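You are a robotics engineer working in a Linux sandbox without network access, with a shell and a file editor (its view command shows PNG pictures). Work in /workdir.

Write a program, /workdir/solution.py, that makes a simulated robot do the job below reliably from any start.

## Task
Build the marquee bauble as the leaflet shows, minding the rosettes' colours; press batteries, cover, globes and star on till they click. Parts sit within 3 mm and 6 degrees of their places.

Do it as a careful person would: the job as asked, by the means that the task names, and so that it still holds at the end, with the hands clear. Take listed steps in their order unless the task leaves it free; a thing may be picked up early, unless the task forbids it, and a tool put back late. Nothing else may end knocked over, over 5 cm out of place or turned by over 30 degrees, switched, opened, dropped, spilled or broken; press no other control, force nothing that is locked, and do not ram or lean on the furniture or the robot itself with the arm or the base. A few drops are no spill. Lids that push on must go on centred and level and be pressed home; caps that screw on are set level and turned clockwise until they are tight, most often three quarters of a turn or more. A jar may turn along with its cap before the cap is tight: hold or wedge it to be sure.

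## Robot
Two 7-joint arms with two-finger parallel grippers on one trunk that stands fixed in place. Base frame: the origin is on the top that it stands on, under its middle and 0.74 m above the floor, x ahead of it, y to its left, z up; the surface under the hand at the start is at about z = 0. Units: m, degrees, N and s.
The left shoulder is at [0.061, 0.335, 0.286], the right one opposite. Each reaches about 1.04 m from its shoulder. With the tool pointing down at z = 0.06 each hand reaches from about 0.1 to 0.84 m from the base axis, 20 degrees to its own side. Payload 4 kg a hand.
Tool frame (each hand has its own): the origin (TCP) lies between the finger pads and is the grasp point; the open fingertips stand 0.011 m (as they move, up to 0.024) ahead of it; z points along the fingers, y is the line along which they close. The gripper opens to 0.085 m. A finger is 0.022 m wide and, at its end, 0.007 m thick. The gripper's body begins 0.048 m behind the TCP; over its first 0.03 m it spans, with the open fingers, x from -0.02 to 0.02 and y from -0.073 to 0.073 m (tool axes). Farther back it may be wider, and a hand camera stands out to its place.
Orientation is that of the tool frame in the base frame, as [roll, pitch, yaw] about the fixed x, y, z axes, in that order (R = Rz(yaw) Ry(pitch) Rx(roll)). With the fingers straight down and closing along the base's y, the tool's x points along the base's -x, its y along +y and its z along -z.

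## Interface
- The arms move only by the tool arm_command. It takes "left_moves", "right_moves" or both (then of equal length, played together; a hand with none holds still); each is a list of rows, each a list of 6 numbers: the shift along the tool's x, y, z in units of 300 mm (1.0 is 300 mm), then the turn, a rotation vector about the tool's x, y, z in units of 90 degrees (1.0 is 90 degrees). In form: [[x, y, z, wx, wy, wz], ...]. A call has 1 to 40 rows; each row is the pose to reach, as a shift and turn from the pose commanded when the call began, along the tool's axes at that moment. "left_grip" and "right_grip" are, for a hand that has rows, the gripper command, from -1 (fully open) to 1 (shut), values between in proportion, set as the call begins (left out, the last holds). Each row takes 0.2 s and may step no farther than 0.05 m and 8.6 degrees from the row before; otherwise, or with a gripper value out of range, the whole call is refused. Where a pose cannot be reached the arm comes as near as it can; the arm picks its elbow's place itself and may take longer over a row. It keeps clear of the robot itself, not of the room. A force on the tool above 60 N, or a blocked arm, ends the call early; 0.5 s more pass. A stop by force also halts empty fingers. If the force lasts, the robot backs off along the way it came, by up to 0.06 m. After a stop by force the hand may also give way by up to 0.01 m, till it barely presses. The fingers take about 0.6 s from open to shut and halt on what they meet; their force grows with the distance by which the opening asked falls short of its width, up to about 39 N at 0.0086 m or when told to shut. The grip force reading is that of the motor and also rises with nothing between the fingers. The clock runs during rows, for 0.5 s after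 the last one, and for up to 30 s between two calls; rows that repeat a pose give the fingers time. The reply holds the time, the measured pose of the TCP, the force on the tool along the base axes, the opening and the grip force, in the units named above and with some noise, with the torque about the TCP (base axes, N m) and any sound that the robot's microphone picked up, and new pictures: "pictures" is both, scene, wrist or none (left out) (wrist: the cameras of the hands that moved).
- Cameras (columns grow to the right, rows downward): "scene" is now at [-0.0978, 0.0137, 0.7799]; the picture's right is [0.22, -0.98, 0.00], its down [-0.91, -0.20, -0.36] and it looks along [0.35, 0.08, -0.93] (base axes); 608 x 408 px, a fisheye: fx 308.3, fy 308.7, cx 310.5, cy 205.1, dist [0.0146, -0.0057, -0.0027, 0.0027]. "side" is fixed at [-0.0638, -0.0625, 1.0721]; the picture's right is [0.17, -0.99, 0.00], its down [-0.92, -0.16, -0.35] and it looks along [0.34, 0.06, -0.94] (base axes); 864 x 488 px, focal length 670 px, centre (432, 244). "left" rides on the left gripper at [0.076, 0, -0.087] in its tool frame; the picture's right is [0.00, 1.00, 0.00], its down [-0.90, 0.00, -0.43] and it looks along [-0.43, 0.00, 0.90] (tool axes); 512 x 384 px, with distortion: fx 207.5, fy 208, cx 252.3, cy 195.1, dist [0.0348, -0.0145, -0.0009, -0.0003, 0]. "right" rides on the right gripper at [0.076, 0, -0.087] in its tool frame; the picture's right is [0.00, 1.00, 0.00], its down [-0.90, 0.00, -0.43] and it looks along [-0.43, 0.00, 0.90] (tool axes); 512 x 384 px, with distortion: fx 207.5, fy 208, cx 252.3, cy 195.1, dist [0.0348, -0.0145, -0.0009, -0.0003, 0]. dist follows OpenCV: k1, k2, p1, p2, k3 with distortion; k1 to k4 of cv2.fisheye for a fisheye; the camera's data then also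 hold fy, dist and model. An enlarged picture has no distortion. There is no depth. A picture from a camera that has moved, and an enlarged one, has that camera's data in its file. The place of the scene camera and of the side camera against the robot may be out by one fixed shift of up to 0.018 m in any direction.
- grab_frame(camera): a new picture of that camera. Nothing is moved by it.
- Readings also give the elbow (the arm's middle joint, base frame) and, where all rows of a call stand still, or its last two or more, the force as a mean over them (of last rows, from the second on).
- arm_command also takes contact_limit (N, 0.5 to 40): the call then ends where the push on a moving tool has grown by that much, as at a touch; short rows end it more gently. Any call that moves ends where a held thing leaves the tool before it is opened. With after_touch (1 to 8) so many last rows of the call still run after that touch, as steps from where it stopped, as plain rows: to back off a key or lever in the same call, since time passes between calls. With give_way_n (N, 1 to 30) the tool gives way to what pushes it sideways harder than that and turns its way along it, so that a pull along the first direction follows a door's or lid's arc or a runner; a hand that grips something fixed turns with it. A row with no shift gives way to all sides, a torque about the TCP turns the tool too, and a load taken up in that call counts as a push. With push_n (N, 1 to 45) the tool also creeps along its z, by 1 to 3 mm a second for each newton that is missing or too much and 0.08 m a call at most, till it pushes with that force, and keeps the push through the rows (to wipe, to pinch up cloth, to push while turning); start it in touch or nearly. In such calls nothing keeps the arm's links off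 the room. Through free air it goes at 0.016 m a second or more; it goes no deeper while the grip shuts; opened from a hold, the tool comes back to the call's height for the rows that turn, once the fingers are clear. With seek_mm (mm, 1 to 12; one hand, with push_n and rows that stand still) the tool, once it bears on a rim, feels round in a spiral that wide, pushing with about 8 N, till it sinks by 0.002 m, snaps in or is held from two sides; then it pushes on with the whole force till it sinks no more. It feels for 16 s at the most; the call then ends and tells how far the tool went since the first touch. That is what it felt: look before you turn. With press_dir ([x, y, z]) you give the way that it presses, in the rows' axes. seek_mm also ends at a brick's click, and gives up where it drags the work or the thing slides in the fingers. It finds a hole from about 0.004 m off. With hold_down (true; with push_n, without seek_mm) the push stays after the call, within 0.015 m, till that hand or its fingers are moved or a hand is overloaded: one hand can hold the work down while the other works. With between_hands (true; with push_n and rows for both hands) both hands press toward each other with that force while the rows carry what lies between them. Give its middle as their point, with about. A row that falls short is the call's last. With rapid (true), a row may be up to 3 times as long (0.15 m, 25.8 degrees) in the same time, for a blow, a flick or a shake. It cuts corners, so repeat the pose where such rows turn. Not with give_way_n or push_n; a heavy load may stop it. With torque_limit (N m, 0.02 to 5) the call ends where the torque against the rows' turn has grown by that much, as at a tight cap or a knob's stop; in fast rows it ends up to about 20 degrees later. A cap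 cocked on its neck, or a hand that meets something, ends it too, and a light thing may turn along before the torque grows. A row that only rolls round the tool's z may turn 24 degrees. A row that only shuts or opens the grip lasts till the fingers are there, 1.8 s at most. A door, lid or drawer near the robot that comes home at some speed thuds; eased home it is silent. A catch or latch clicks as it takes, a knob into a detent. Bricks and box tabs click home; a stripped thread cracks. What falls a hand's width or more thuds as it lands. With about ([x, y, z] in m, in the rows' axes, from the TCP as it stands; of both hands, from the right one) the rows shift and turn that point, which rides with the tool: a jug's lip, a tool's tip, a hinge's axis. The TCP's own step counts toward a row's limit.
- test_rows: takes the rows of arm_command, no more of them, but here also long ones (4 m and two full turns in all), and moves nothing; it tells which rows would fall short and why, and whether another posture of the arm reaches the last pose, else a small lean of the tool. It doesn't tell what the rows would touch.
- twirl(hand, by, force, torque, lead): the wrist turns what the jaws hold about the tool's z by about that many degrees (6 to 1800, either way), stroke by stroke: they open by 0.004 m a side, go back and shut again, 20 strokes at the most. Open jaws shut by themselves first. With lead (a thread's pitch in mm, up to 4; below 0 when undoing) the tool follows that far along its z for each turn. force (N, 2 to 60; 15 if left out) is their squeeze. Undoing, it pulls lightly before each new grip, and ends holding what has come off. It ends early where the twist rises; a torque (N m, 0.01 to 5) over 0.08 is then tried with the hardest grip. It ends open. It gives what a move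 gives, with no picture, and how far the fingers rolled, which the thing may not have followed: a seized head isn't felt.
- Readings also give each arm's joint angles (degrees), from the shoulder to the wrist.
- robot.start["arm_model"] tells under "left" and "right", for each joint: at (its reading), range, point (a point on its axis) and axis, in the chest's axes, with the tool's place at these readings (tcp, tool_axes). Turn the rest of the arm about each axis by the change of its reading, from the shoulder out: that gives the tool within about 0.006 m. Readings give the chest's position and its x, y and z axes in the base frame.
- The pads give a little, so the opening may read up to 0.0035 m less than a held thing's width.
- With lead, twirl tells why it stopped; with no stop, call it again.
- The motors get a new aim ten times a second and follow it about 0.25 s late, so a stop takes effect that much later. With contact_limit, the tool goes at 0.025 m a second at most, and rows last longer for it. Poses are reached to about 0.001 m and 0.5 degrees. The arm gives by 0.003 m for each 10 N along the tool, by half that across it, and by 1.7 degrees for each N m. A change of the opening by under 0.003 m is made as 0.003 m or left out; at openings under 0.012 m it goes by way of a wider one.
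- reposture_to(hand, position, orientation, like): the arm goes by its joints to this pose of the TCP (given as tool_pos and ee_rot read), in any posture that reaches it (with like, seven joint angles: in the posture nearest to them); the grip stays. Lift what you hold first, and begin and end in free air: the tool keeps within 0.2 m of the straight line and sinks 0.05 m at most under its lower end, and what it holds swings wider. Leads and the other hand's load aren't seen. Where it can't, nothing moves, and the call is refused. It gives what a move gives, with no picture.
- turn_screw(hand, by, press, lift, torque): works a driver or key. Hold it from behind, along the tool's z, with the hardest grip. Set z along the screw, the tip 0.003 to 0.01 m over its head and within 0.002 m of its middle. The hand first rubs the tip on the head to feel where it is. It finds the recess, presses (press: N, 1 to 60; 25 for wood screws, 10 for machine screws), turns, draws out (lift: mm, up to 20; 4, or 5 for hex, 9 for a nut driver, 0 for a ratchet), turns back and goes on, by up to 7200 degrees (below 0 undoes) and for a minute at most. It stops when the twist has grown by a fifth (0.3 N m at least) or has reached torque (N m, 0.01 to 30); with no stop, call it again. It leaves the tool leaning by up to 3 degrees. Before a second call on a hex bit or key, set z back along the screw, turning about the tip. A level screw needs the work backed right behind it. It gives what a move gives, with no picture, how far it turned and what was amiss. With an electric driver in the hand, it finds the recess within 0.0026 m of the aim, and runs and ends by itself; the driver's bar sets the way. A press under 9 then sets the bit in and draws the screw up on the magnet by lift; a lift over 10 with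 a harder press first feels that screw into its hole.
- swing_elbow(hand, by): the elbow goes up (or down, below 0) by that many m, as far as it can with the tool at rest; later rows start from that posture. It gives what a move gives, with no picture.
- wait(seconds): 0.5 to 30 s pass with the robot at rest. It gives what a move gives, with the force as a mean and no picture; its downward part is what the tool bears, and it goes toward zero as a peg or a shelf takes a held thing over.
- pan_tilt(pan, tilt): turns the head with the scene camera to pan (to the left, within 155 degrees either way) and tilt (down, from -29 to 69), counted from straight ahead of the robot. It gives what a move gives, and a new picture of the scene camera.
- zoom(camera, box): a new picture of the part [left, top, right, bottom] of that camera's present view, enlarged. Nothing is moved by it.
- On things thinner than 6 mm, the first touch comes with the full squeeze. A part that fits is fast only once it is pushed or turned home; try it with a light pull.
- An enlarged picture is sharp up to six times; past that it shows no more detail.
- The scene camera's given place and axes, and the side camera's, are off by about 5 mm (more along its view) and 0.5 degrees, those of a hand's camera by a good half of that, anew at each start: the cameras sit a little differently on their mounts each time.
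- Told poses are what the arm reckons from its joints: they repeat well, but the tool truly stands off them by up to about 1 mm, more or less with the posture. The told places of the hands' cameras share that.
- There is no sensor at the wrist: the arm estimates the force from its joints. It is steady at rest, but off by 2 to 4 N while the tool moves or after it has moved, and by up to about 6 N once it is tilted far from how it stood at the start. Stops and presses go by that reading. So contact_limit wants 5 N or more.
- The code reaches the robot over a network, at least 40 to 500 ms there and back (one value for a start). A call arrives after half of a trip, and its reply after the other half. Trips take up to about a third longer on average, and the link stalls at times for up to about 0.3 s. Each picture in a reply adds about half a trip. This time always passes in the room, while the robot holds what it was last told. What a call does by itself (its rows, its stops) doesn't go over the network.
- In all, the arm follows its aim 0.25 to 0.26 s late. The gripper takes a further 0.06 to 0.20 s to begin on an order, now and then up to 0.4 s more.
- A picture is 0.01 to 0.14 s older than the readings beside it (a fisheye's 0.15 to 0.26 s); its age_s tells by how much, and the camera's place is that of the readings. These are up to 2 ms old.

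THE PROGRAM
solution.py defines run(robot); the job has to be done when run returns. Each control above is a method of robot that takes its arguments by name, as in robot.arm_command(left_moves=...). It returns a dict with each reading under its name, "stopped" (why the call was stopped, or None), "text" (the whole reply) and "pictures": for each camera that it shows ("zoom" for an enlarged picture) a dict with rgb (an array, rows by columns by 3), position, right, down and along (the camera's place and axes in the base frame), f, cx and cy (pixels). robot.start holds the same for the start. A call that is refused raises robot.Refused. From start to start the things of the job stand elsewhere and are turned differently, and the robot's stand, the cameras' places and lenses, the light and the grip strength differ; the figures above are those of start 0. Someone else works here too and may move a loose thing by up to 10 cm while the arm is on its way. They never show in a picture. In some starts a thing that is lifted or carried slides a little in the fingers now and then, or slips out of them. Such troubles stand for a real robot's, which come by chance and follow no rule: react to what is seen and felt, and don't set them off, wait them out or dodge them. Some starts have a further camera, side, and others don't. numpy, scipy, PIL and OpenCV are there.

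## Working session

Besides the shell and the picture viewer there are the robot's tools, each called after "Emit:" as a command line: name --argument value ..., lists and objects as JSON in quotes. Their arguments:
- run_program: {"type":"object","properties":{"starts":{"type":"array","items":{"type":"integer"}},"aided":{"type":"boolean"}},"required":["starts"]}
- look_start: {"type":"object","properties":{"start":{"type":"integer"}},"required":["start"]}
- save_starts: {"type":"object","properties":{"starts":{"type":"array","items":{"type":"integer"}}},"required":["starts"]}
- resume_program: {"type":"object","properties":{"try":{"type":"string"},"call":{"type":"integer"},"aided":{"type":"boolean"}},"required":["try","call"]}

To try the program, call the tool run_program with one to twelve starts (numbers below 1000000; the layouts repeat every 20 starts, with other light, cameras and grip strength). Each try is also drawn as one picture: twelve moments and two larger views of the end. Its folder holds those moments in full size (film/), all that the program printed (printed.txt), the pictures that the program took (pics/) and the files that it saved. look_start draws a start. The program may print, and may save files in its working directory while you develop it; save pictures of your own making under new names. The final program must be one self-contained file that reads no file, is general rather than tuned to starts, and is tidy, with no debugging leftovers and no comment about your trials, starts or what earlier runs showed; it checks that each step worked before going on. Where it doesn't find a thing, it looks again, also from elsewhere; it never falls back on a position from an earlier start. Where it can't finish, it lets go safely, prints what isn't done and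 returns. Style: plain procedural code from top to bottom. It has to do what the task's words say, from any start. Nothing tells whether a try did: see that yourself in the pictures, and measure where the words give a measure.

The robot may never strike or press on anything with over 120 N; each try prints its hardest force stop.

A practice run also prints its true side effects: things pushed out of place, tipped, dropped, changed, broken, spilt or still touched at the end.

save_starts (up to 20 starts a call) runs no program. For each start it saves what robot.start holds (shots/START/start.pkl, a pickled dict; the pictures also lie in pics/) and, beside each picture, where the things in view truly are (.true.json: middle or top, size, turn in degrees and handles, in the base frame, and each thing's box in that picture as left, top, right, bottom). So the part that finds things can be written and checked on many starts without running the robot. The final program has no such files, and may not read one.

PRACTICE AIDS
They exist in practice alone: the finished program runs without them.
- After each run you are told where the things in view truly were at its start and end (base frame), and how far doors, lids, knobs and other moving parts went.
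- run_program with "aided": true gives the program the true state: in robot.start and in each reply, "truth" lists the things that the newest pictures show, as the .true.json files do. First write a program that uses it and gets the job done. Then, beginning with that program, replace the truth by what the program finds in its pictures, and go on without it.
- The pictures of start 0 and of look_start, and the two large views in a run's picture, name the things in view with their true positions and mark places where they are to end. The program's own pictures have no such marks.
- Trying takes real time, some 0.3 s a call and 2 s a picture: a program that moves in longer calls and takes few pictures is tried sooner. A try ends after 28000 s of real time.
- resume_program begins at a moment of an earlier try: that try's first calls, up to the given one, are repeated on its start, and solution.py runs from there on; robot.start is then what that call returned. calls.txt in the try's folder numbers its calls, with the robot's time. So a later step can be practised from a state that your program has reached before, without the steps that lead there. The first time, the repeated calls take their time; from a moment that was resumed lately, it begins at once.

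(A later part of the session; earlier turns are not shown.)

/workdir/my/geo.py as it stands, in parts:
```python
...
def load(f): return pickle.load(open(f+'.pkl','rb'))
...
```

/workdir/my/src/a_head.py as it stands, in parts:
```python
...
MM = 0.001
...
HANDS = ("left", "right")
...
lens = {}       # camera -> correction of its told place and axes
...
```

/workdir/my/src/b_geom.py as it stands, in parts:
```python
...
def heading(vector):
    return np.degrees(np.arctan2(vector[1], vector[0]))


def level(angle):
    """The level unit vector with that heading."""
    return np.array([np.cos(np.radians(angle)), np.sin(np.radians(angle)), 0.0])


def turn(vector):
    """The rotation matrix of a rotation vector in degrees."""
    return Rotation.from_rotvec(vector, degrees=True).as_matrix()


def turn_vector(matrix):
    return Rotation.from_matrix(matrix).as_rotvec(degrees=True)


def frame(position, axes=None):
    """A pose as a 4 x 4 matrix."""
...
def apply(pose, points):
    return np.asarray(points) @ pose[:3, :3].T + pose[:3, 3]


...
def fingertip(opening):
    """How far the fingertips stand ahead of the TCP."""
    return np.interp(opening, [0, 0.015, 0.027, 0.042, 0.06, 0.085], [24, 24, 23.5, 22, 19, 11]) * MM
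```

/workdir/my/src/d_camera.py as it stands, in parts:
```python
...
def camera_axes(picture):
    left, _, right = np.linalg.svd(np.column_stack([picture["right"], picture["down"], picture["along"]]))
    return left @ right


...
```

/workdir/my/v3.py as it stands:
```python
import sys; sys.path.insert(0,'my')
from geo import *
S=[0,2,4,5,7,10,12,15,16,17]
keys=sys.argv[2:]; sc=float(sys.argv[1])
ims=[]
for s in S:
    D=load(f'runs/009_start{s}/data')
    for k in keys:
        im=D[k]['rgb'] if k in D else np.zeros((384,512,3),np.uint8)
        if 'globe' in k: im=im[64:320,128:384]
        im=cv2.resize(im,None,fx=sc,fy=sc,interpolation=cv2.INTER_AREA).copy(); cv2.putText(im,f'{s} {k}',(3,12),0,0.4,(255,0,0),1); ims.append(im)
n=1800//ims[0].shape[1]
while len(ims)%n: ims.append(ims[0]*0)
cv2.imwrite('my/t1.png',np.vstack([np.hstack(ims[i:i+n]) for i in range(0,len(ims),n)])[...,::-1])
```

View /workdir/my/t1.png

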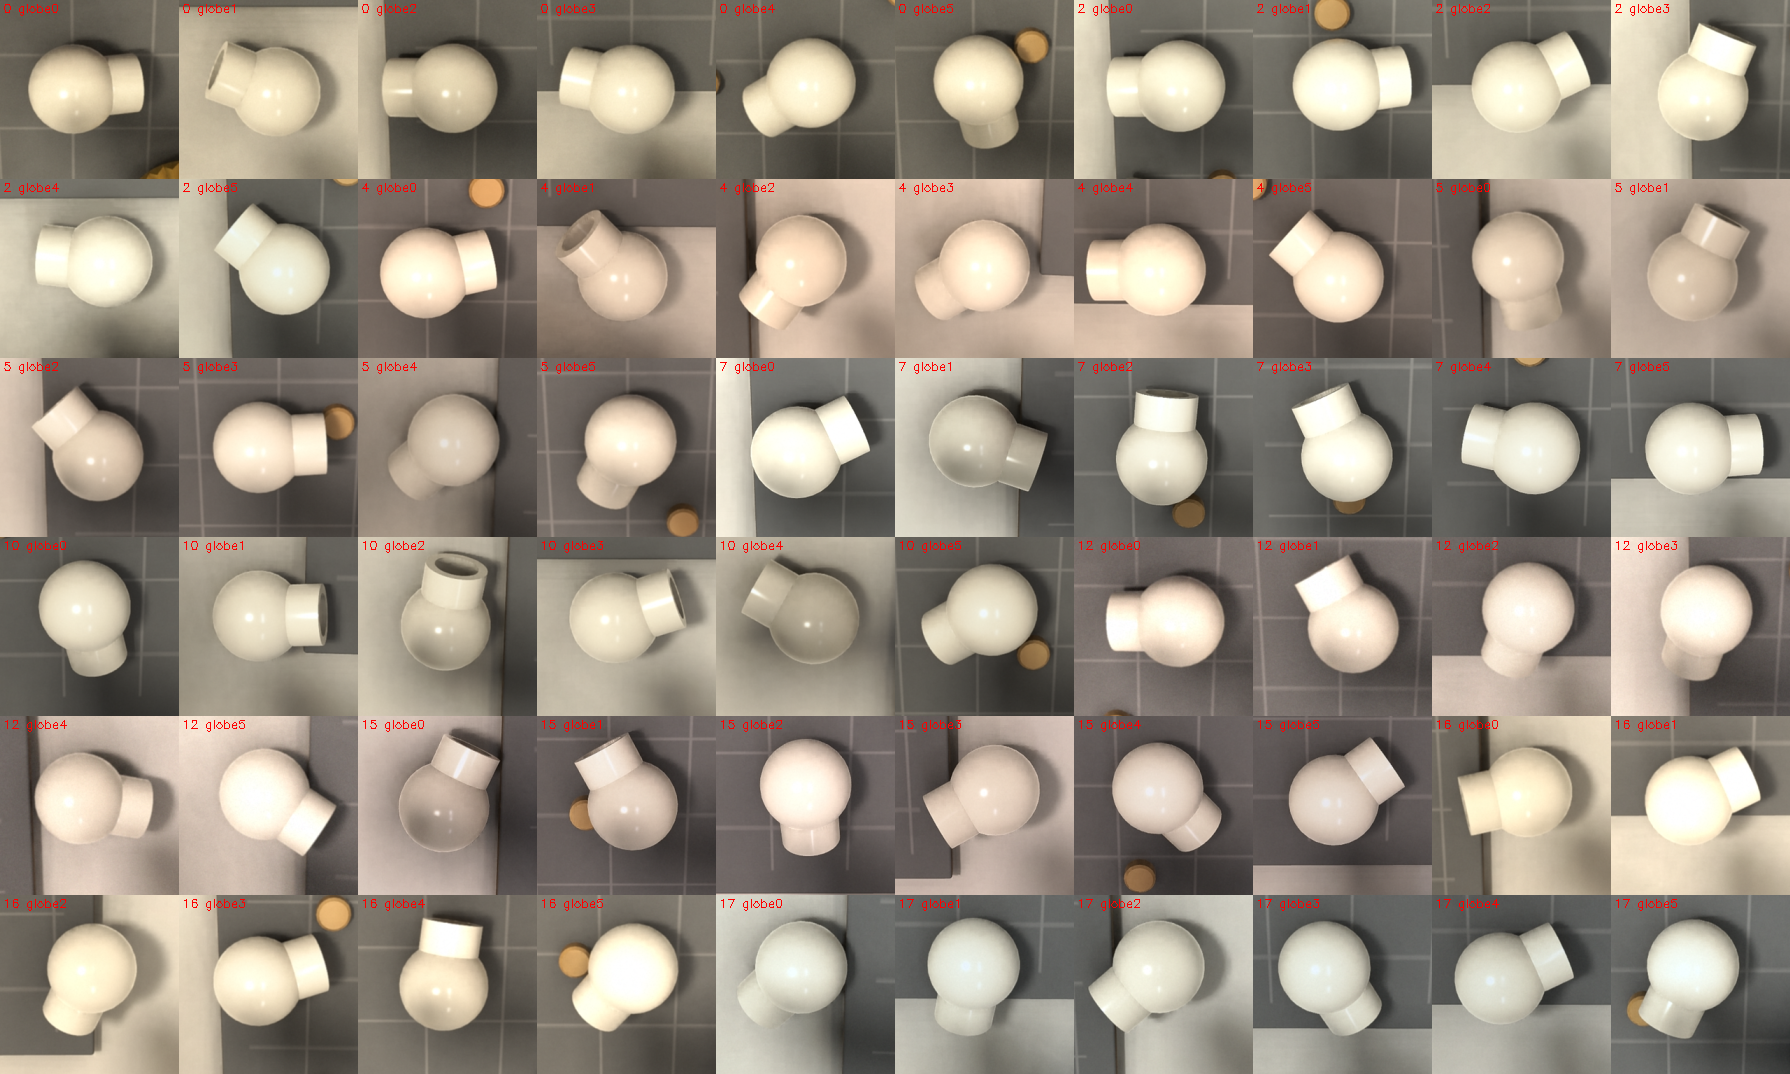

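```bash
cd /workdir; python3 my/v3.py 0.58 box cover insert bat0 star ros0; cp my/t1.png my/t2.png;  python3 my/v3.py 0.58 cal_left0 cal_left1 cal_left2 cal_right0 cal_right1 cal_right2; python3 -c "
import cv2; im=cv2.imread('my/t1.png'); cv2.imwrite('my/t1.png',im[:223*4])"
```

```text
(no output)
```

View /workdir/my/t2.png

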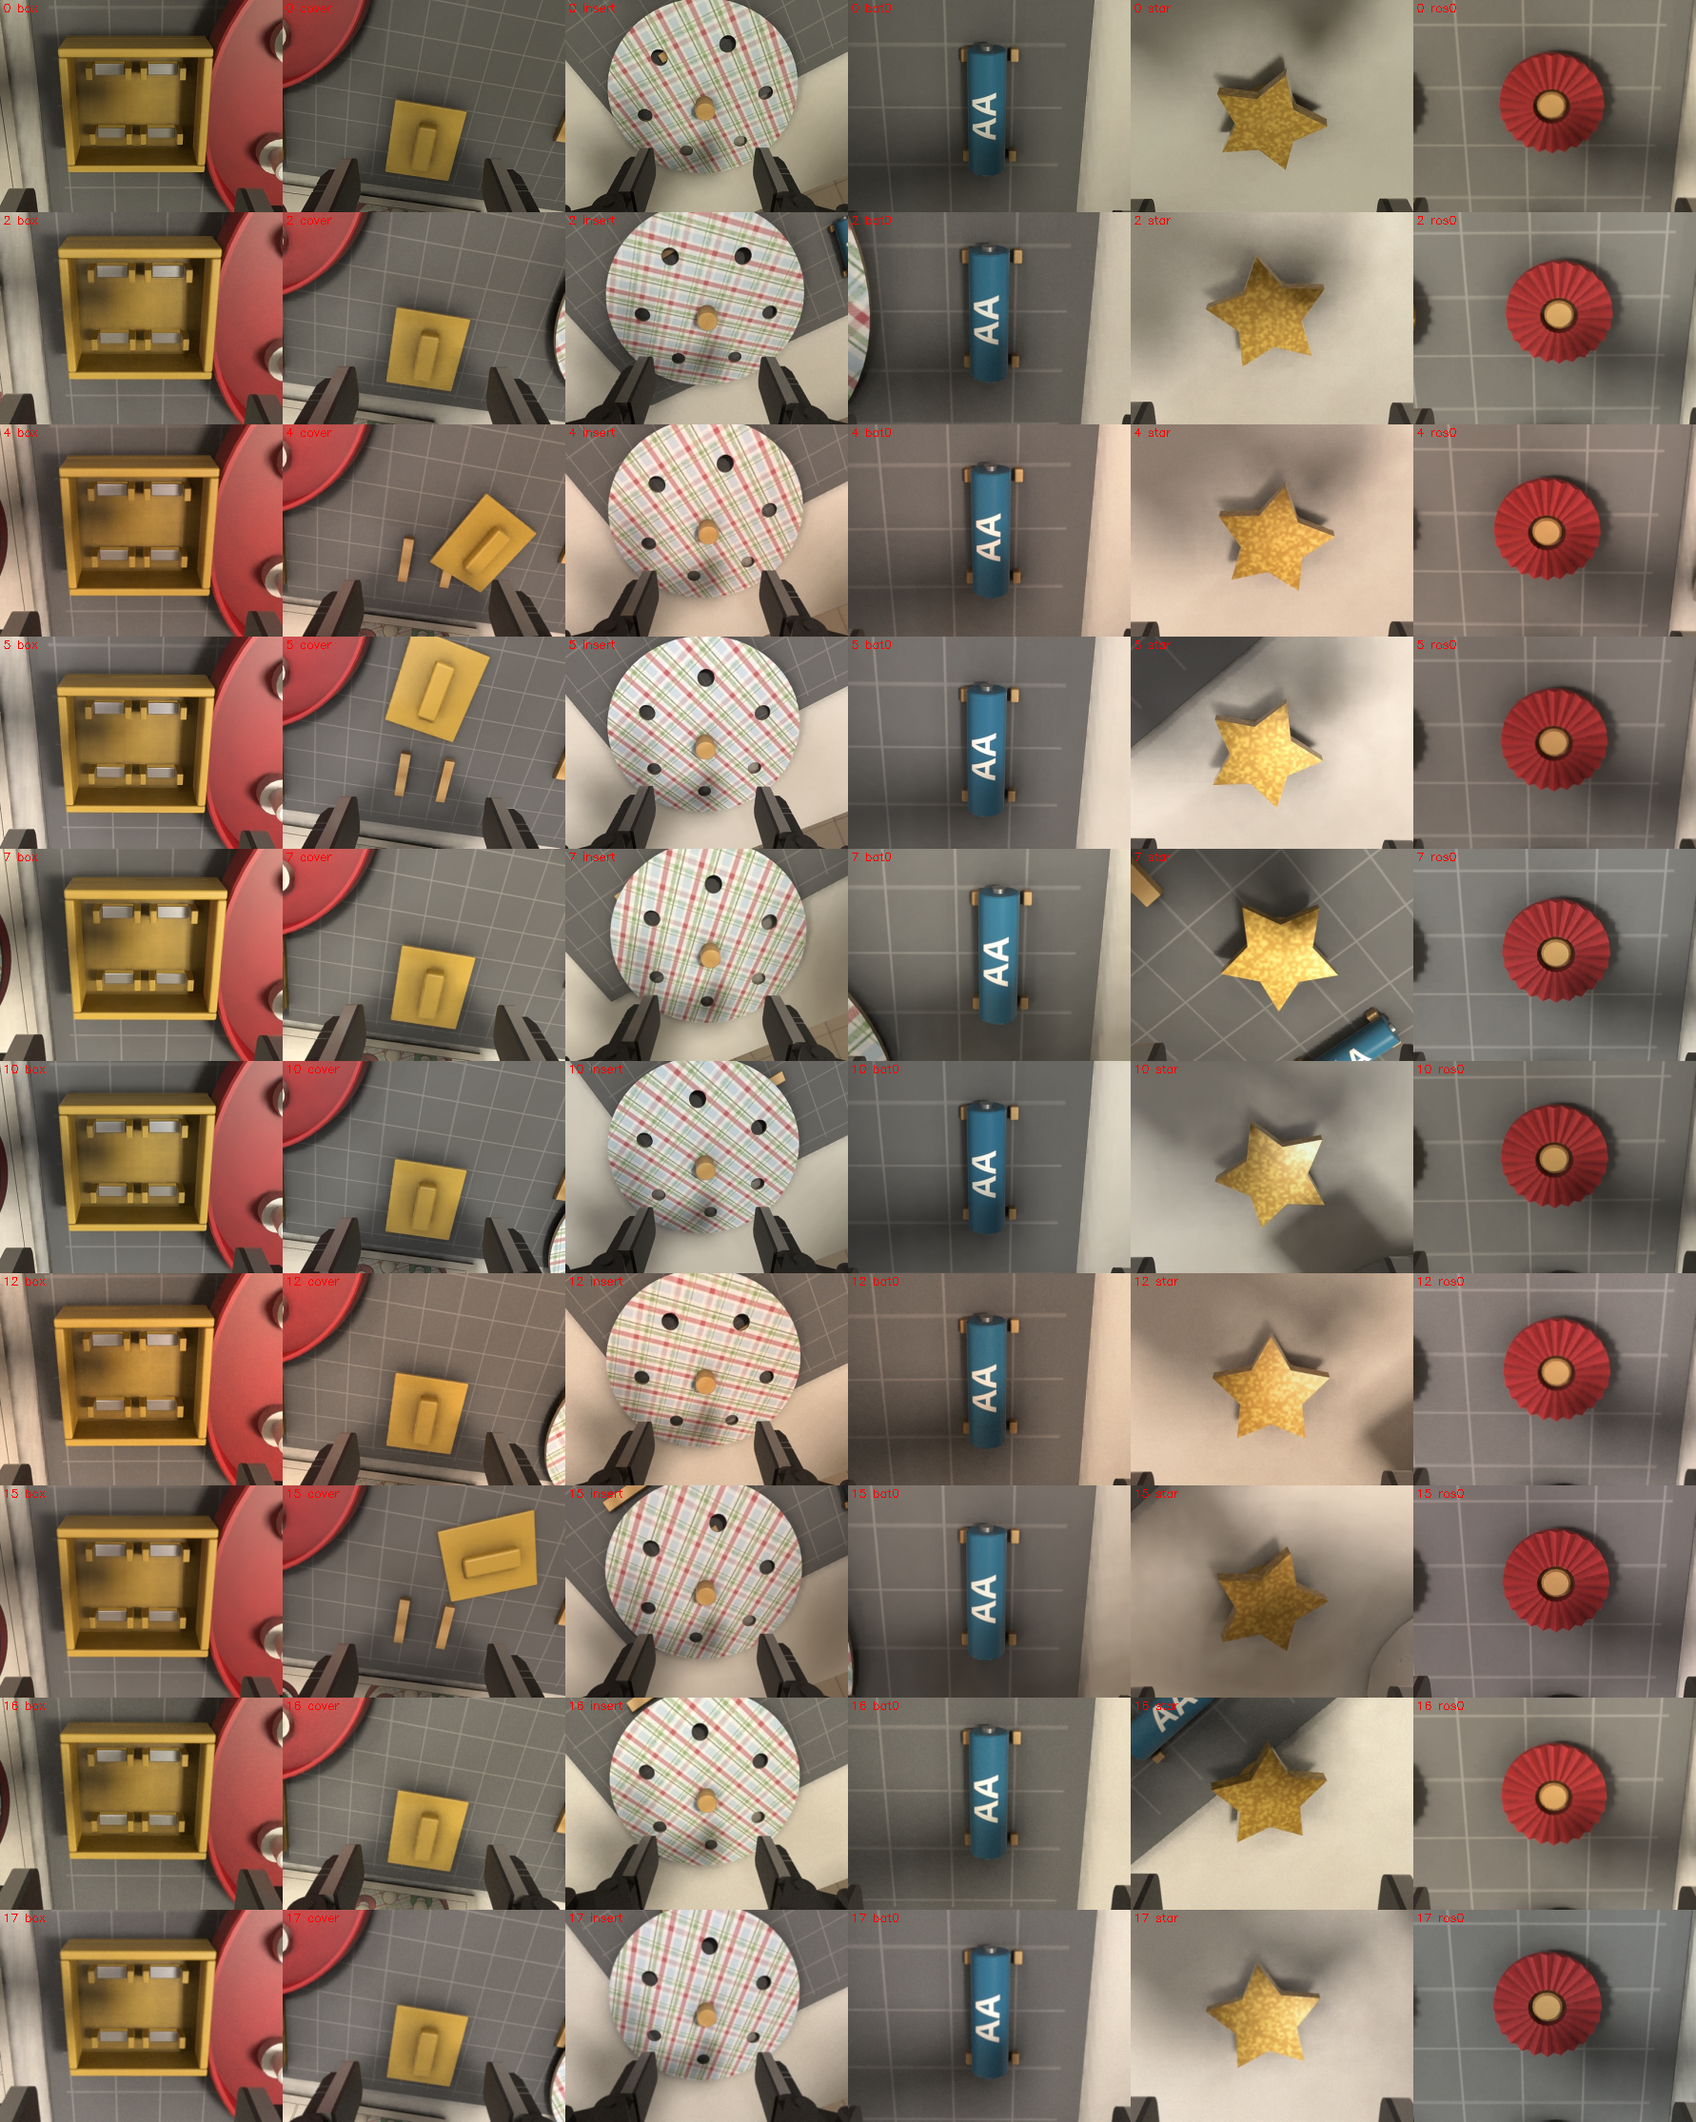

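View /workdir/my/t1.png

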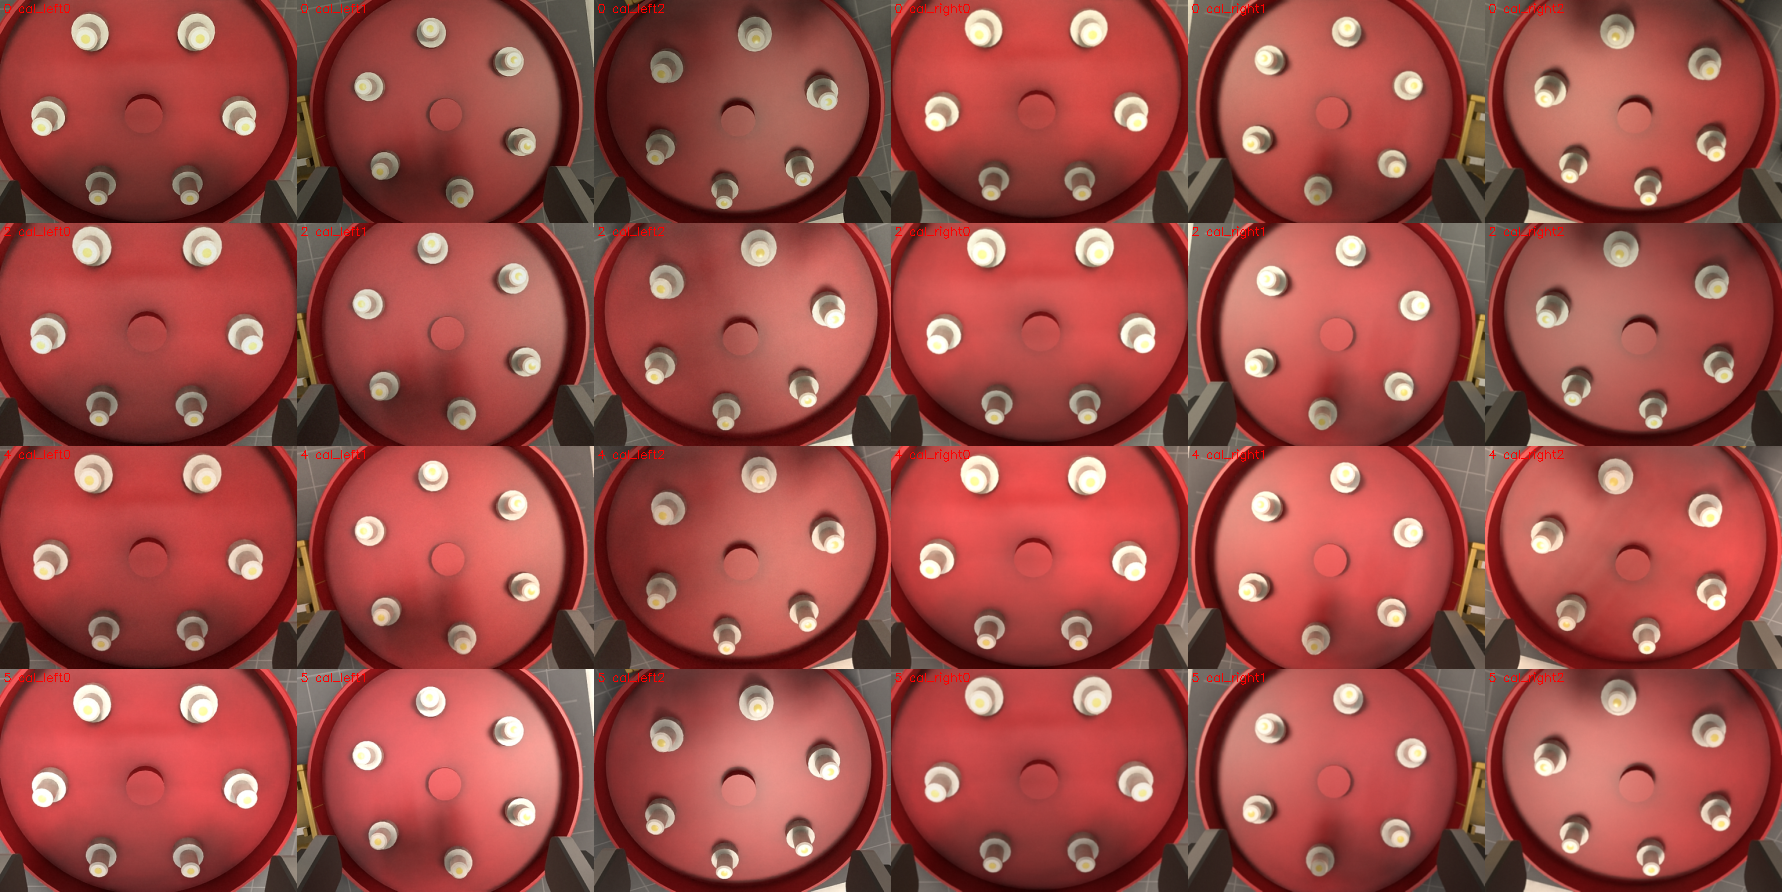

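```bash
cd /workdir; ls -l --time-style=full-iso runs/009_start*/data.pkl | awk '{print $7,$9}'; tail -3 runs/009_start0/calls.txt | cut -c1-200; python3 - <<'E'
import sys; sys.path.insert(0,'my')
from geo import *
D=load('runs/009_start15/data')
for t in D['truth']: print(t)
print({k:v for k,v in D['box'].items() if k!='rgb'})
E
```

```text
05:52:51.519629866 runs/009_start0/data.pkl
05:52:45.423087600 runs/009_start10/data.pkl
05:53:11.555088849 runs/009_start12/data.pkl
05:53:04.655088520 runs/009_start15/data.pkl
05:53:28.843089676 runs/009_start16/data.pkl
05:53:17.743089145 runs/009_start17/data.pkl
05:52:55.119088064 runs/009_start2/data.pkl
05:53:14.539088992 runs/009_start4/data.pkl
05:53:15.111089019 runs/009_start5/data.pkl
05:53:00.091088301 runs/009_start7/data.pkl
63 63.8 s test_rows
64 65.3 s arm_command
65 65.5 s zoom
{'name': 'plaid insert', 'centre': [0.418, 0.447, 0.02], 'size': [0.182, 0.182, 0.021], 'yaw': 170.0, 'tilt': 5, 'foot_top_z': [0.0, 0.04]}
{'name': 'paper rosette', 'centre': [0.477, -0.09, 0.016], 'size': [0.04, 0.04, 0.005], 'yaw': -90.0, 'tilt': 0, 'foot_top_z': [0.013, 0.018]}
{'name': 'paper rosette', 'centre': [0.402, -0.165, 0.016], 'size': [0.04, 0.04, 0.005], 'yaw': -90.0, 'tilt': 0, 'foot_top_z': [0.013, 0.018]}
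{'name': 'paper rosette', 'centre': [0.477, -0.24, 0.016], 'size': [0.04, 0.04, 0.005], 'yaw': -90.0, 'tilt': 0, 'foot_top_z': [0.013, 0.018]}
{'name': 'paper rosette', 'centre': [0.402, -0.24, 0.016], 'size': [0.04, 0.04, 0.005], 'yaw': -90.0, 'tilt': 0, 'foot_top_z': [0.013, 0.018]}
{'name': 'paper rosette', 'centre': [0.477, -0.165, 0.016], 'size': [0.04, 0.04, 0.005], 'yaw': -90.0, 'tilt': 0, 'foot_top_z': [0.013, 0.018]}
{'name': 'paper rosette', 'centre': [0.402, -0.09, 0.016], 'size': [0.04, 0.04, 0.005], 'yaw': -90.0, 'tilt': 0, 'foot_top_z': [0.013, 0.018]}
{'name': 'light globe', 'centre': [0.218, 0.028, 0.012], 'size': [0.027, 0.027, 0.033], 'yaw': 131.0, 'tilt': 80, 'foot_top_z': [-0.008, 0.032]}
{'name': 'light globe', 'centre': [0.345, -0.075, 0.018], 'size': [0.027, 0.027, 0.033], 'yaw': -174.0, 'tilt': 80, 'foot_top_z': [-0.002, 0.038]}
{'name': 'light globe', 'centre': [0.351, -0.273, 0.018], 'size': [0.027, 0.027, 0.033], 'yaw': -18.0, 'tilt': 80, 'foot_top_z': [-0.002, 0.038]}
{'name': 'light globe', 'centre': [0.541, -0.282, 0.013], 'size': [0.027, 0.027, 0.033], 'yaw': -40.0, 'tilt': 100, 'foot_top_z': [-0.007, 0.033]}
{'name': 'light globe', 'centre': [0.278, -0.212, 0.018], 'size': [0.027, 0.027, 0.033], 'yaw': 17.0, 'tilt': 80, 'foot_top_z': [-0.002, 0.038]}
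{'name': 'light globe', 'centre': [0.274, -0.284, 0.018], 'size': [0.027, 0.027, 0.033], 'yaw': 101.0, 'tilt': 80, 'foot_top_z': [-0.002, 0.038]}
{'name': 'glitter star', 'centre': [0.172, 0.368, 0.007], 'size': [0.046, 0.043, 0.014], 'yaw': -148.0, 'tilt': 0, 'foot_top_z': [0.0, 0.014]}
{'name': 'battery', 'centre': [0.273, 0.42, 0.013], 'size': [0.049, 0.014, 0.015], 'yaw': -90.0, 'tilt': 9, 'foot_top_z': [0.005, 0.021]}
{'name': 'battery', 'centre': [0.273, 0.33, 0.013], 'size': [0.049, 0.014, 0.015], 'yaw': -90.0, 'tilt': 9, 'foot_top_z': [0.005, 0.021]}
{'position': array([0.4785, 0.009 , 0.212 ]), 'right': array([-1.0e+00, -3.5e-03, -6.0e-04]), 'down': array([-0.0034,  0.9016,  0.4326]), 'along': array([-0.001 ,  0.4326, -0.9016]), 'f': 772.8, 'cx': 253.3, 'cy': 238.1, 'age_s': 0.107, 'camera': 'left', 'tool': array([[ 1.74532571e-03, -9.99998477e-01, -3.04617110e-06,
         4.78800000e-01],
       [-9.99996954e-01, -1.74532837e-03,  1.74532571e-03,
         8.58000000e-02],
       [-1.74532837e-03,  1.22623266e-16, -9.99998477e-01,
         1.25100000e-01],
       [ 0.00000000e+00,  0.00000000e+00,  0.00000000e+00,
         1.00000000e+00]]), 'opening': 0.0603, 'truth': {'centre': [0.478, np.float64(0.08580000000000002), 0.025]}, 'q': [20.6, 35.9, -14.9, 93.6, 11.1, 52.0, 50.3]}
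```

```bash
cd /workdir; cat > my/src/e_parts.py <<'E'


# ---------------------------------------------------------------- shapes

def prism(corners, bottom, top):
    """The corners of an upright prism, from millimetres."""
    return np.array([[x, y, z] for x, y in corners for z in (bottom, top)]) * MM


def cylinder(radius, bottom, top, middle=(0.0, 0.0)):
    angles = np.linspace(0, 2 * np.pi, 32 + int(radius), endpoint=False)
    return prism(radius * np.column_stack([np.cos(angles), np.sin(angles)]) + middle, bottom, top)


def block(xs, ys, bottom, top):
    return prism([(x, y) for x in xs for y in ys], bottom, top)


def ball(radius):
    heights = np.linspace(-1, 1, 1500)
    angles = np.arange(len(heights)) * np.pi * (3 - np.sqrt(5))
    rings = np.sqrt(1 - heights ** 2)
    return radius * MM * np.column_stack([rings * np.cos(angles), rings * np.sin(angles), heights])


def star_point(angle, tip, notch):
    corners = [tip * level(angle), notch * level(angle + 36), np.zeros(3), notch * level(angle - 36)]
    return prism([corner[:2] for corner in corners], -2.75, 2.75)


# What sets a piece off from its surroundings: weights of its shares of red, green and blue, and of its brightness.
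TINTS = {"red": (1, -1, 0, 0), "green": (-1, 1, 0, 0), "blue": (-1, 0, 1, 0), "gold": (0, 1.5, -1.5, 0),
         "wood": (0.7, 0.7, -1.4, 0), "light": (0, 0, 0, 0.4), "dark": (0, 0, 0, -0.4), "any": (0, 0, 0, 1.2)}

POST_CIRCLE = 58.9
POST_ANGLES = (30, -30, -90, -150, 150, 90)
POSTS = [POST_CIRCLE * level(angle)[:2] for angle in POST_ANGLES]
BOX_AHEAD = 124.8

# Each thing as convex pieces in its own frame; later pieces hide earlier ones.
SHAPES = {
    "tray": [("gold", block((BOX_AHEAD - 33.5, BOX_AHEAD + 33.5), (-30.5, 30.5), 6, 30.5)),
             ("red", cylinder(95.5, 6, 34.5))],
    "posts": [("green", cylinder(*size, post)) for post in POSTS for size in ((10.5, 9, 16.4), (5.6, 16.4, 32))],
    "battery": [("blue", cylinder(7.2, -24, 24)[:, [2, 0, 1]])],
    "cover": [("gold", block((-33, 33), (-27.5, 27.5), -3, 0)), ("gold", block((-19, 19), (-7, 7), 0, 10))],
    "insert": [("light", cylinder(91, -3, 0))] + [("dark", cylinder(7, -0.1, 0, post)) for post in POSTS]
              + [("wood", cylinder(8.85, 0, 17))],
    "red rosette": [("red", cylinder(20, -2, 2))],
    "green rosette": [("green", cylinder(20, -2, 2))],
    "gold rosette": [("gold", cylinder(20, -2, 2))],
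    "globe": [("any", ball(13.75)), ("any", cylinder(9, -19.5, -9))],
    "star": [("gold", star_point(angle, 24, 12)) for angle in range(0, 360, 72)],
}


def finger_blocks(width):
    """The fingers' rough shape in the tool frame."""
    inner, tip = width / 2 / MM, fingertip(width) / MM
    return [block((-half, half), (side * inner, side * (inner + thick)), tip - back, tip - front)
            for side in (-1, 1) for half, thick, front, back in ((11, 7, 0, 10), (11, 13, 10, 42), (19, 30, 42, 72))]
E
cat > my/src/f_vision.py <<'E'


# ---------------------------------------------------------------- fitting shapes to pictures

def nudged(pose, change, axes=np.eye(3)):
    """The pose shifted (mm) and turned (degrees) about its own origin, along the given axes."""
    return frame(pose[:3, 3] + axes @ change[:3] * MM, turn(axes @ change[3:]) @ pose[:3, :3])


def eye(picture, change=None):
    """The true pose of a picture's camera."""
    change = lens.get(picture["camera"], np.zeros(6)) if change is None else change
    axes = picture["tool"][:3, :3] if picture["camera"] in HANDS else np.eye(3)
    return nudged(frame(picture["position"], camera_axes(picture)), change, axes)


def project(picture, camera_pose, points):
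    local = (points - camera_pose[:3, 3]) @ camera_pose[:3, :3]
    return picture["f"] * local[..., :2] / np.maximum(local[..., 2:], 0.01) + [picture["cx"], picture["cy"]]


def on_plane(picture, camera_pose, pixels, height):
    rays = np.insert((pixels - [picture["cx"], picture["cy"]]) / picture["f"], 2, 1.0, axis=-1) @ camera_pose[:3, :3].T
    return camera_pose[:3, 3] + rays * (height - camera_pose[2, 3]) / rays[..., 2:]


def channels(picture):
    """The picture as shares of red, green and blue, and the logarithm of its brightness."""
    if "channels" not in picture:
        rgb = cv2.GaussianBlur(picture["rgb"].astype(np.float32), (0, 0), 0.8) + 12
        total = rgb.sum(axis=2, keepdims=True)
        picture["channels"] = np.dstack([rgb / total, np.log(total)])
    return picture["channels"]


def sample(image, pixels):
    return map_coordinates(image, [pixels[..., 1], pixels[..., 0]], order=1, mode="nearest")


def hull_of(pixels):
    """The outline of a convex piece: its corners' numbers, the corners, and the sides' lengths and outward normals."""
    order = cv2.convexHull(pixels.astype(np.float32), returnPoints=False)[:, 0]
    sides = np.roll(pixels[order], -1, axis=0) - pixels[order]
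    lengths = np.maximum(np.linalg.norm(sides, axis=1), 1e-9)
    return order, pixels[order], lengths, sides[:, ::-1] * [1, -1] / lengths[:, None]


def within(hull, pixels, margin=0.0):
    _, corners, _, normals = hull
    return (pixels @ normals.T - (corners * normals).sum(axis=1)).max(axis=1) < margin


def outline(picture, shape, pose, clipped=True):
    """Points along the shape's visible outline: in its own frame, their normals in the picture, and their tints."""
    camera_pose = eye(picture)
    scale = picture["f"] * MM / np.linalg.norm(pose[:3, 3] - camera_pose[:3, 3])
    hulls = [hull_of(project(picture, camera_pose, apply(pose, corners))) for _, corners in shape]
    fingers = []
    if clipped and picture["camera"] in HANDS:
        fingers = [hull_of(project(picture, camera_pose, apply(picture["tool"], corners)))
                   for corners in finger_blocks(picture["opening"])]
    found = []
    for number, ((tint, corners), (order, _, lengths, normals)) in enumerate(zip(shape, hulls)):
        marks = np.append(0.0, np.cumsum(lengths))
        places = np.arange(0.5, marks[-1], max(2.0, 1.2 * scale))
        points = np.column_stack([np.interp(places, marks, row) for row in corners[np.append(order, order[0])].T])
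        normals = normals[np.searchsorted(marks, places) - 1]
        pixels = project(picture, camera_pose, apply(pose, points))
        shown = np.ones(len(points), bool)
        for other, hull in enumerate(hulls):
            if other > number or (other < number and shape[other][0] == tint):
                shown &= ~within(hull, pixels + 0.7 * scale * normals)
        for hull in fingers:
            shown &= ~within(hull, pixels, 1.5 * scale)
        if clipped:
            shown &= np.all((pixels > 3) & (pixels < np.array(picture["rgb"].shape[1::-1]) - 4), axis=1)
        found.append((points[shown], normals[shown], np.full(shown.sum(), tint)))
    return [np.concatenate(column) for column in zip(*found)] + [scale]


def edges(picture, shape, pose, span):
    """Seeks the edge within span millimetres of each outline point."""
    points, normals, tints, scale = outline(picture, shape, pose)
    pixels = project(picture, eye(picture), apply(pose, points))
    reach = int(max(span * scale, 2.0)) + 2
    steps = np.arange(-reach, reach + 1.0)
    offsets, strengths = np.zeros(len(points)), np.zeros(len(points))
    for tint in np.unique(tints):
        chosen = tints == tint
        across = pixels[chosen, None] + steps[:, None] * normals[chosen, None]
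        along = normals[chosen, None, ::-1] * [1, -1]
        image = channels(picture) @ np.float32(TINTS[tint])
        profile = np.mean([sample(image, across + side * along) for side in (-1.5, 0, 1.5)], axis=0)
        fall = profile[:, :-2] - profile[:, 2:]
        fall = np.abs(fall) if tint == "any" else fall
        before, here, after = fall[:, :-2], fall[:, 1:-1], fall[:, 2:]
        merit = np.where((here >= before) & (here > after), here, 0) * np.exp(-(steps[2:-2] / reach) ** 2)
        best = np.arange(len(merit)), merit.argmax(axis=1)
        bend = np.minimum(before[best] - 2 * here[best] + after[best], -1e-9)
        offsets[chosen] = steps[2:-2][best[1]] + np.clip((before[best] - after[best]) / (2 * bend), -0.5, 0.5)
        strengths[chosen] = merit[best]
    return {"points": points, "normals": normals, "pixels": pixels + offsets[:, None] * normals, "scale": scale,
            "offsets": offsets, "weights": np.clip(strengths / 0.03, 0, 1)}


def misfit(change, pictures, found, start, slack, axes, span):
    """What fit makes small: the edges' distances from the outline, and the change against its slack."""
    pose, gaps = nudged(start, change[:6], axes), []
    for picture, edge in zip(pictures, found):
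        camera_pose = eye(picture, change[6:] if len(change) > 6 else None)
        gap = ((project(picture, camera_pose, apply(pose, edge["points"])) - edge["pixels"]) * edge["normals"]).sum(1)
        soft = max(span / 4, 0.5 / edge["scale"])
        gap = soft * np.sign(gap) * np.sqrt(np.log1p((gap / edge["scale"] / soft) ** 2))
        gaps.append(25 * gap * np.sqrt(edge["weights"] / max(len(gap), 40)))
    return np.concatenate(gaps + [change / slack])


def agreement(picture, shape, pose):
    """The share of the shape's outline that the picture bears out."""
    edge = edges(picture, shape, pose, 2.5)
    whole = len(outline(picture, shape, pose, clipped=False)[0])
    near = np.abs(edge["offsets"]) < max(0.5 * edge["scale"], 1.0)
    return (near * edge["weights"]).sum() / max(len(near), 0.3 * whole, 1)


def fit(pictures, shape, start, slack, axes=np.eye(3), spans=(4, 2.5, 1.5, 0.8, 0.8)):
    """The pose near start that fits the pictures best, and how well. slack tells how far it may be expected to
    shift and turn along the axes; with six more values, the camera's correction is found as well."""
    change, pose = np.zeros(len(slack)), start
    for span in spans:
        found = [edges(picture, shape, pose, span) for picture in pictures]
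        change = least_squares(misfit, change, method="lm", xtol=1e-4,
                               args=(pictures, found, start, np.array(slack, float), axes, span)).x
        pose = nudged(start, change[:6], axes)
        if len(change) > 6:
            lens[pictures[0]["camera"]] = change[6:]
    return pose, np.mean([agreement(picture, shape, pose) for picture in pictures])
E
cat > my/lib.py <<'E'
import glob, pickle, sys
for _f in sorted(glob.glob('/workdir/my/src/*.py')): exec(compile(open(_f).read(),_f,'exec'))
np.set_printoptions(precision=2,suppress=True,linewidth=170)
S=[0,2,4,5,7,10,12,15,16,17]
def data(s): return pickle.load(open(f'/workdir/runs/009_start{s}/data.pkl','rb'))
def draw(p,shape,pose,im=None,k=1,span=2.5):
    if im is None: im=cv2.resize(p['rgb'],None,fx=k,fy=k,interpolation=cv2.INTER_CUBIC)
    e=edges(p,shape,pose,span); px=project(p,eye(p),apply(pose,e['points']))
    for q,o,w in zip(px,e['offsets'],e['weights']):
        ok=abs(o)<max(.5*e['scale'],1) and w>.5
        cv2.circle(im,tuple(np.int32(((q+.5)*k-.5)*16)),14,(0,255,255) if ok else (255,0,255),-1,16,4)
    return im
def sheet(ims,n,out='/workdir/my/t1.png',sc=1):
    ims=[cv2.resize(i,None,fx=sc,fy=sc,interpolation=cv2.INTER_AREA) if sc!=1 else i for i in ims]
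    h=max(i.shape[0] for i in ims); w=max(i.shape[1] for i in ims)
    ims=[np.pad(i,((0,h-i.shape[0]),(0,w-i.shape[1]),(0,0))) for i in ims]
    while len(ims)%n: ims.append(ims[0]*0)
    cv2.imwrite(out,np.vstack([np.hstack(ims[i:i+n]) for i in range(0,len(ims),n)])[...,::-1])
def label(im,t): cv2.putText(im,t,(3,14),0,0.5,(255,60,0),1,16); return im
def shape_fit(items,make,p0,free=(9,9,9,.01,.01,9),rounds=3,zfix=False):
    """items: (pictures,pose). Alternating joint fit of shape parameters via per-item Schur elimination."""
    p=np.array(p0,float); poses=[i[1] for i in items]
    for r in range(rounds):
        H=np.eye(len(p))*1e-3; g=np.zeros(len(p))
        for n,(pics,start) in enumerate(items):
            sh=make(p); poses[n],q=fit(pics,sh,start,free,spans=(3,1.5,.8))
            J=[];R=[]
            for pic in pics:
                e=edges(pic,sh,poses[n],.8); cam=eye(pic); px=project(pic,cam,apply(poses[n],e['points'])); w=np.sqrt(e['weights']/(1+(e['offsets']/e['scale']/.25)**2)/max(40,len(px)))*25
                cols=[]
                for k in range(6):
                    d=np.zeros(6); d[k]=.01; cols.append(((project(pic,cam,apply(nudged(poses[n],d),e['points']))-px)*e['normals']).sum(1)/.01)
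                def sd(sh):
                    hs=[hull_of(project(pic,cam,apply(poses[n],c))) for _,c in sh]
                    return np.array([(px@h[3].T-(h[1]*h[3]).sum(1)).max(1) for h in hs])
                s0=sd(sh); own=np.abs(s0).argmin(0); ar=np.arange(len(px))
                for k in range(len(p)):
                    d=p.copy(); d[k]+=.05; cols.append(-(sd(make(d))[own,ar]-s0[own,ar])/.05)
                J.append(np.array(cols).T/e['scale']*w[:,None]); R.append(e['offsets']/e['scale']*w)
            J=np.vstack(J);R=np.concatenate(R); A=J.T@J; b=J.T@R
            A[:6,:6]+=np.diag(1/np.array(free,float)**2)
            d=np.r_[(poses[n]-start)[:3,3]/MM,turn_vector(poses[n][:3,:3]@start[:3,:3].T)]; b[:6]-=d/np.array(free,float)**2
            K=A[6:,:6]@np.linalg.inv(A[:6,:6]); H+=A[6:,6:]-K@A[:6,6:]; g+=b[6:]-K@b[:6]
        p+=np.linalg.solve(H,g); print(' params',p,'+-',np.sqrt(np.diag(np.linalg.inv(H))))
    return p,poses
E
cat > my/t_cal.py <<'E'
from lib import *
import time
out={}; items=[]
for s in S:
    D=data(s); ty=np.mean([t['centre'][1] for t in D['truth'] if t['name']=='paper rosette'])+0.2508
    for h in HANDS:
        lens.clear(); t=time.time()
        pics=[D[f'cal_{h}{i}'] for i in range(3)]
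        pose,q=fit(pics,SHAPES['posts'],frame([.353,ty,0]),(9,9,2,.05,.05,3,3,3,3,.5,.5,.5),spans=(7,5,3,1.5,.8,.8))
        print(s,h[0],(pose[:3,3]-[.353,ty,0])/MM,round(heading(pose[:,0]),2),lens[h],round(q,2),round(time.time()-t,1))
        out[s,h]=(lens[h],pose)
pickle.dump(out,open('cal.pkl','wb'))
sheet([draw(p,SHAPES['posts'],pose,k=2) for p in pics[:2]],2)
E
cd my; python3 t_cal.py
```

```text
0 l [-1.96 -0.51  1.67] -0.04 [ 0.96  1.28  1.79 -0.12  0.11  0.02] 0.81 0.3
0 r [-2.   -0.39  0.89] -0.27 [ 0.19  1.5  -0.12 -0.08 -0.2   0.12] 0.79 0.3
2 l [-1.6  -0.19  2.17] 0.01 [-3.8   0.33  7.24  0.1  -0.18 -0.13] 0.81 0.3
2 r [-1.8  -0.05  1.25] 0.03 [-2.76 -1.17  3.31  0.01 -0.1   0.14] 0.78 0.3
4 l [-1.56 -0.7   3.17] 0.11 [-1.6  -0.97  3.96 -0.05  0.01 -0.01] 0.8 0.3
4 r [-1.64 -1.45  1.28] -0.32 [-0.79  3.62  3.59  0.16 -0.16 -0.08] 0.8 0.3
5 l [-0.25 -1.    1.39] -0.48 [ 1.54  0.5   4.43 -0.24  0.03 -0.05] 0.8 0.3
5 r [-0.55 -0.22  0.75] 0.08 [-1.18  0.83  3.81  0.13 -0.22  0.04] 0.79 0.3
7 l [-0.59  0.6   2.66] 0.04 [-2.91 -2.97  6.56  0.01  0.06 -0.18] 0.79 0.3
7 r [-1.27  0.18  0.69] 0.3 [-2.19 -0.43  5.49  0.15 -0.2  -0.32] 0.8 0.3
10 l [-1.67 -0.26  2.31] -0.35 [ 0.02  1.64  1.52 -0.09  0.03  0.31] 0.81 0.3
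10 r [-1.31 -0.09  1.97] -0.11 [-3.73 -0.01  1.89 -0.08 -0.32  0.08] 0.8 0.3
12 l [-0.31 -1.4   1.62] 0.65 [ 0.1   0.34  5.71 -0.01 -0.18 -0.42] 0.8 0.3
12 r [-0.38 -0.9   1.35] -0.49 [-2.32  0.63  2.59  0.45 -0.44  0.29] 0.79 0.3
15 l [-1.07 -1.69  1.53] -0.01 [-0.72  0.37  7.71 -0.08 -0.32 -0.05] 0.79 0.3
15 r [-0.7  -1.44  1.21] -0.06 [-3.24 -0.54  1.42 -0.03 -0.31 -0.09] 0.78 0.3
16 l [-0.49 -1.65  2.37] -0.29 [-2.18  0.58 -0.69  0.01 -0.42  0.2 ] 0.79 0.3
16 r [-0.36 -0.85  0.94] -0.24 [-2.26  0.51 -0.82 -0.15 -0.09  0.27] 0.77 0.4
17 l [-2.01 -0.38  3.  ] -0.34 [-0.91  1.09  0.14 -0.05 -0.15  0.18] 0.79 0.3
17 r [-1.49 -0.98  1.06] -0.09 [-3.98  3.15  3.38 -0.18 -0.25 -0.  ] 0.8 0.3
```

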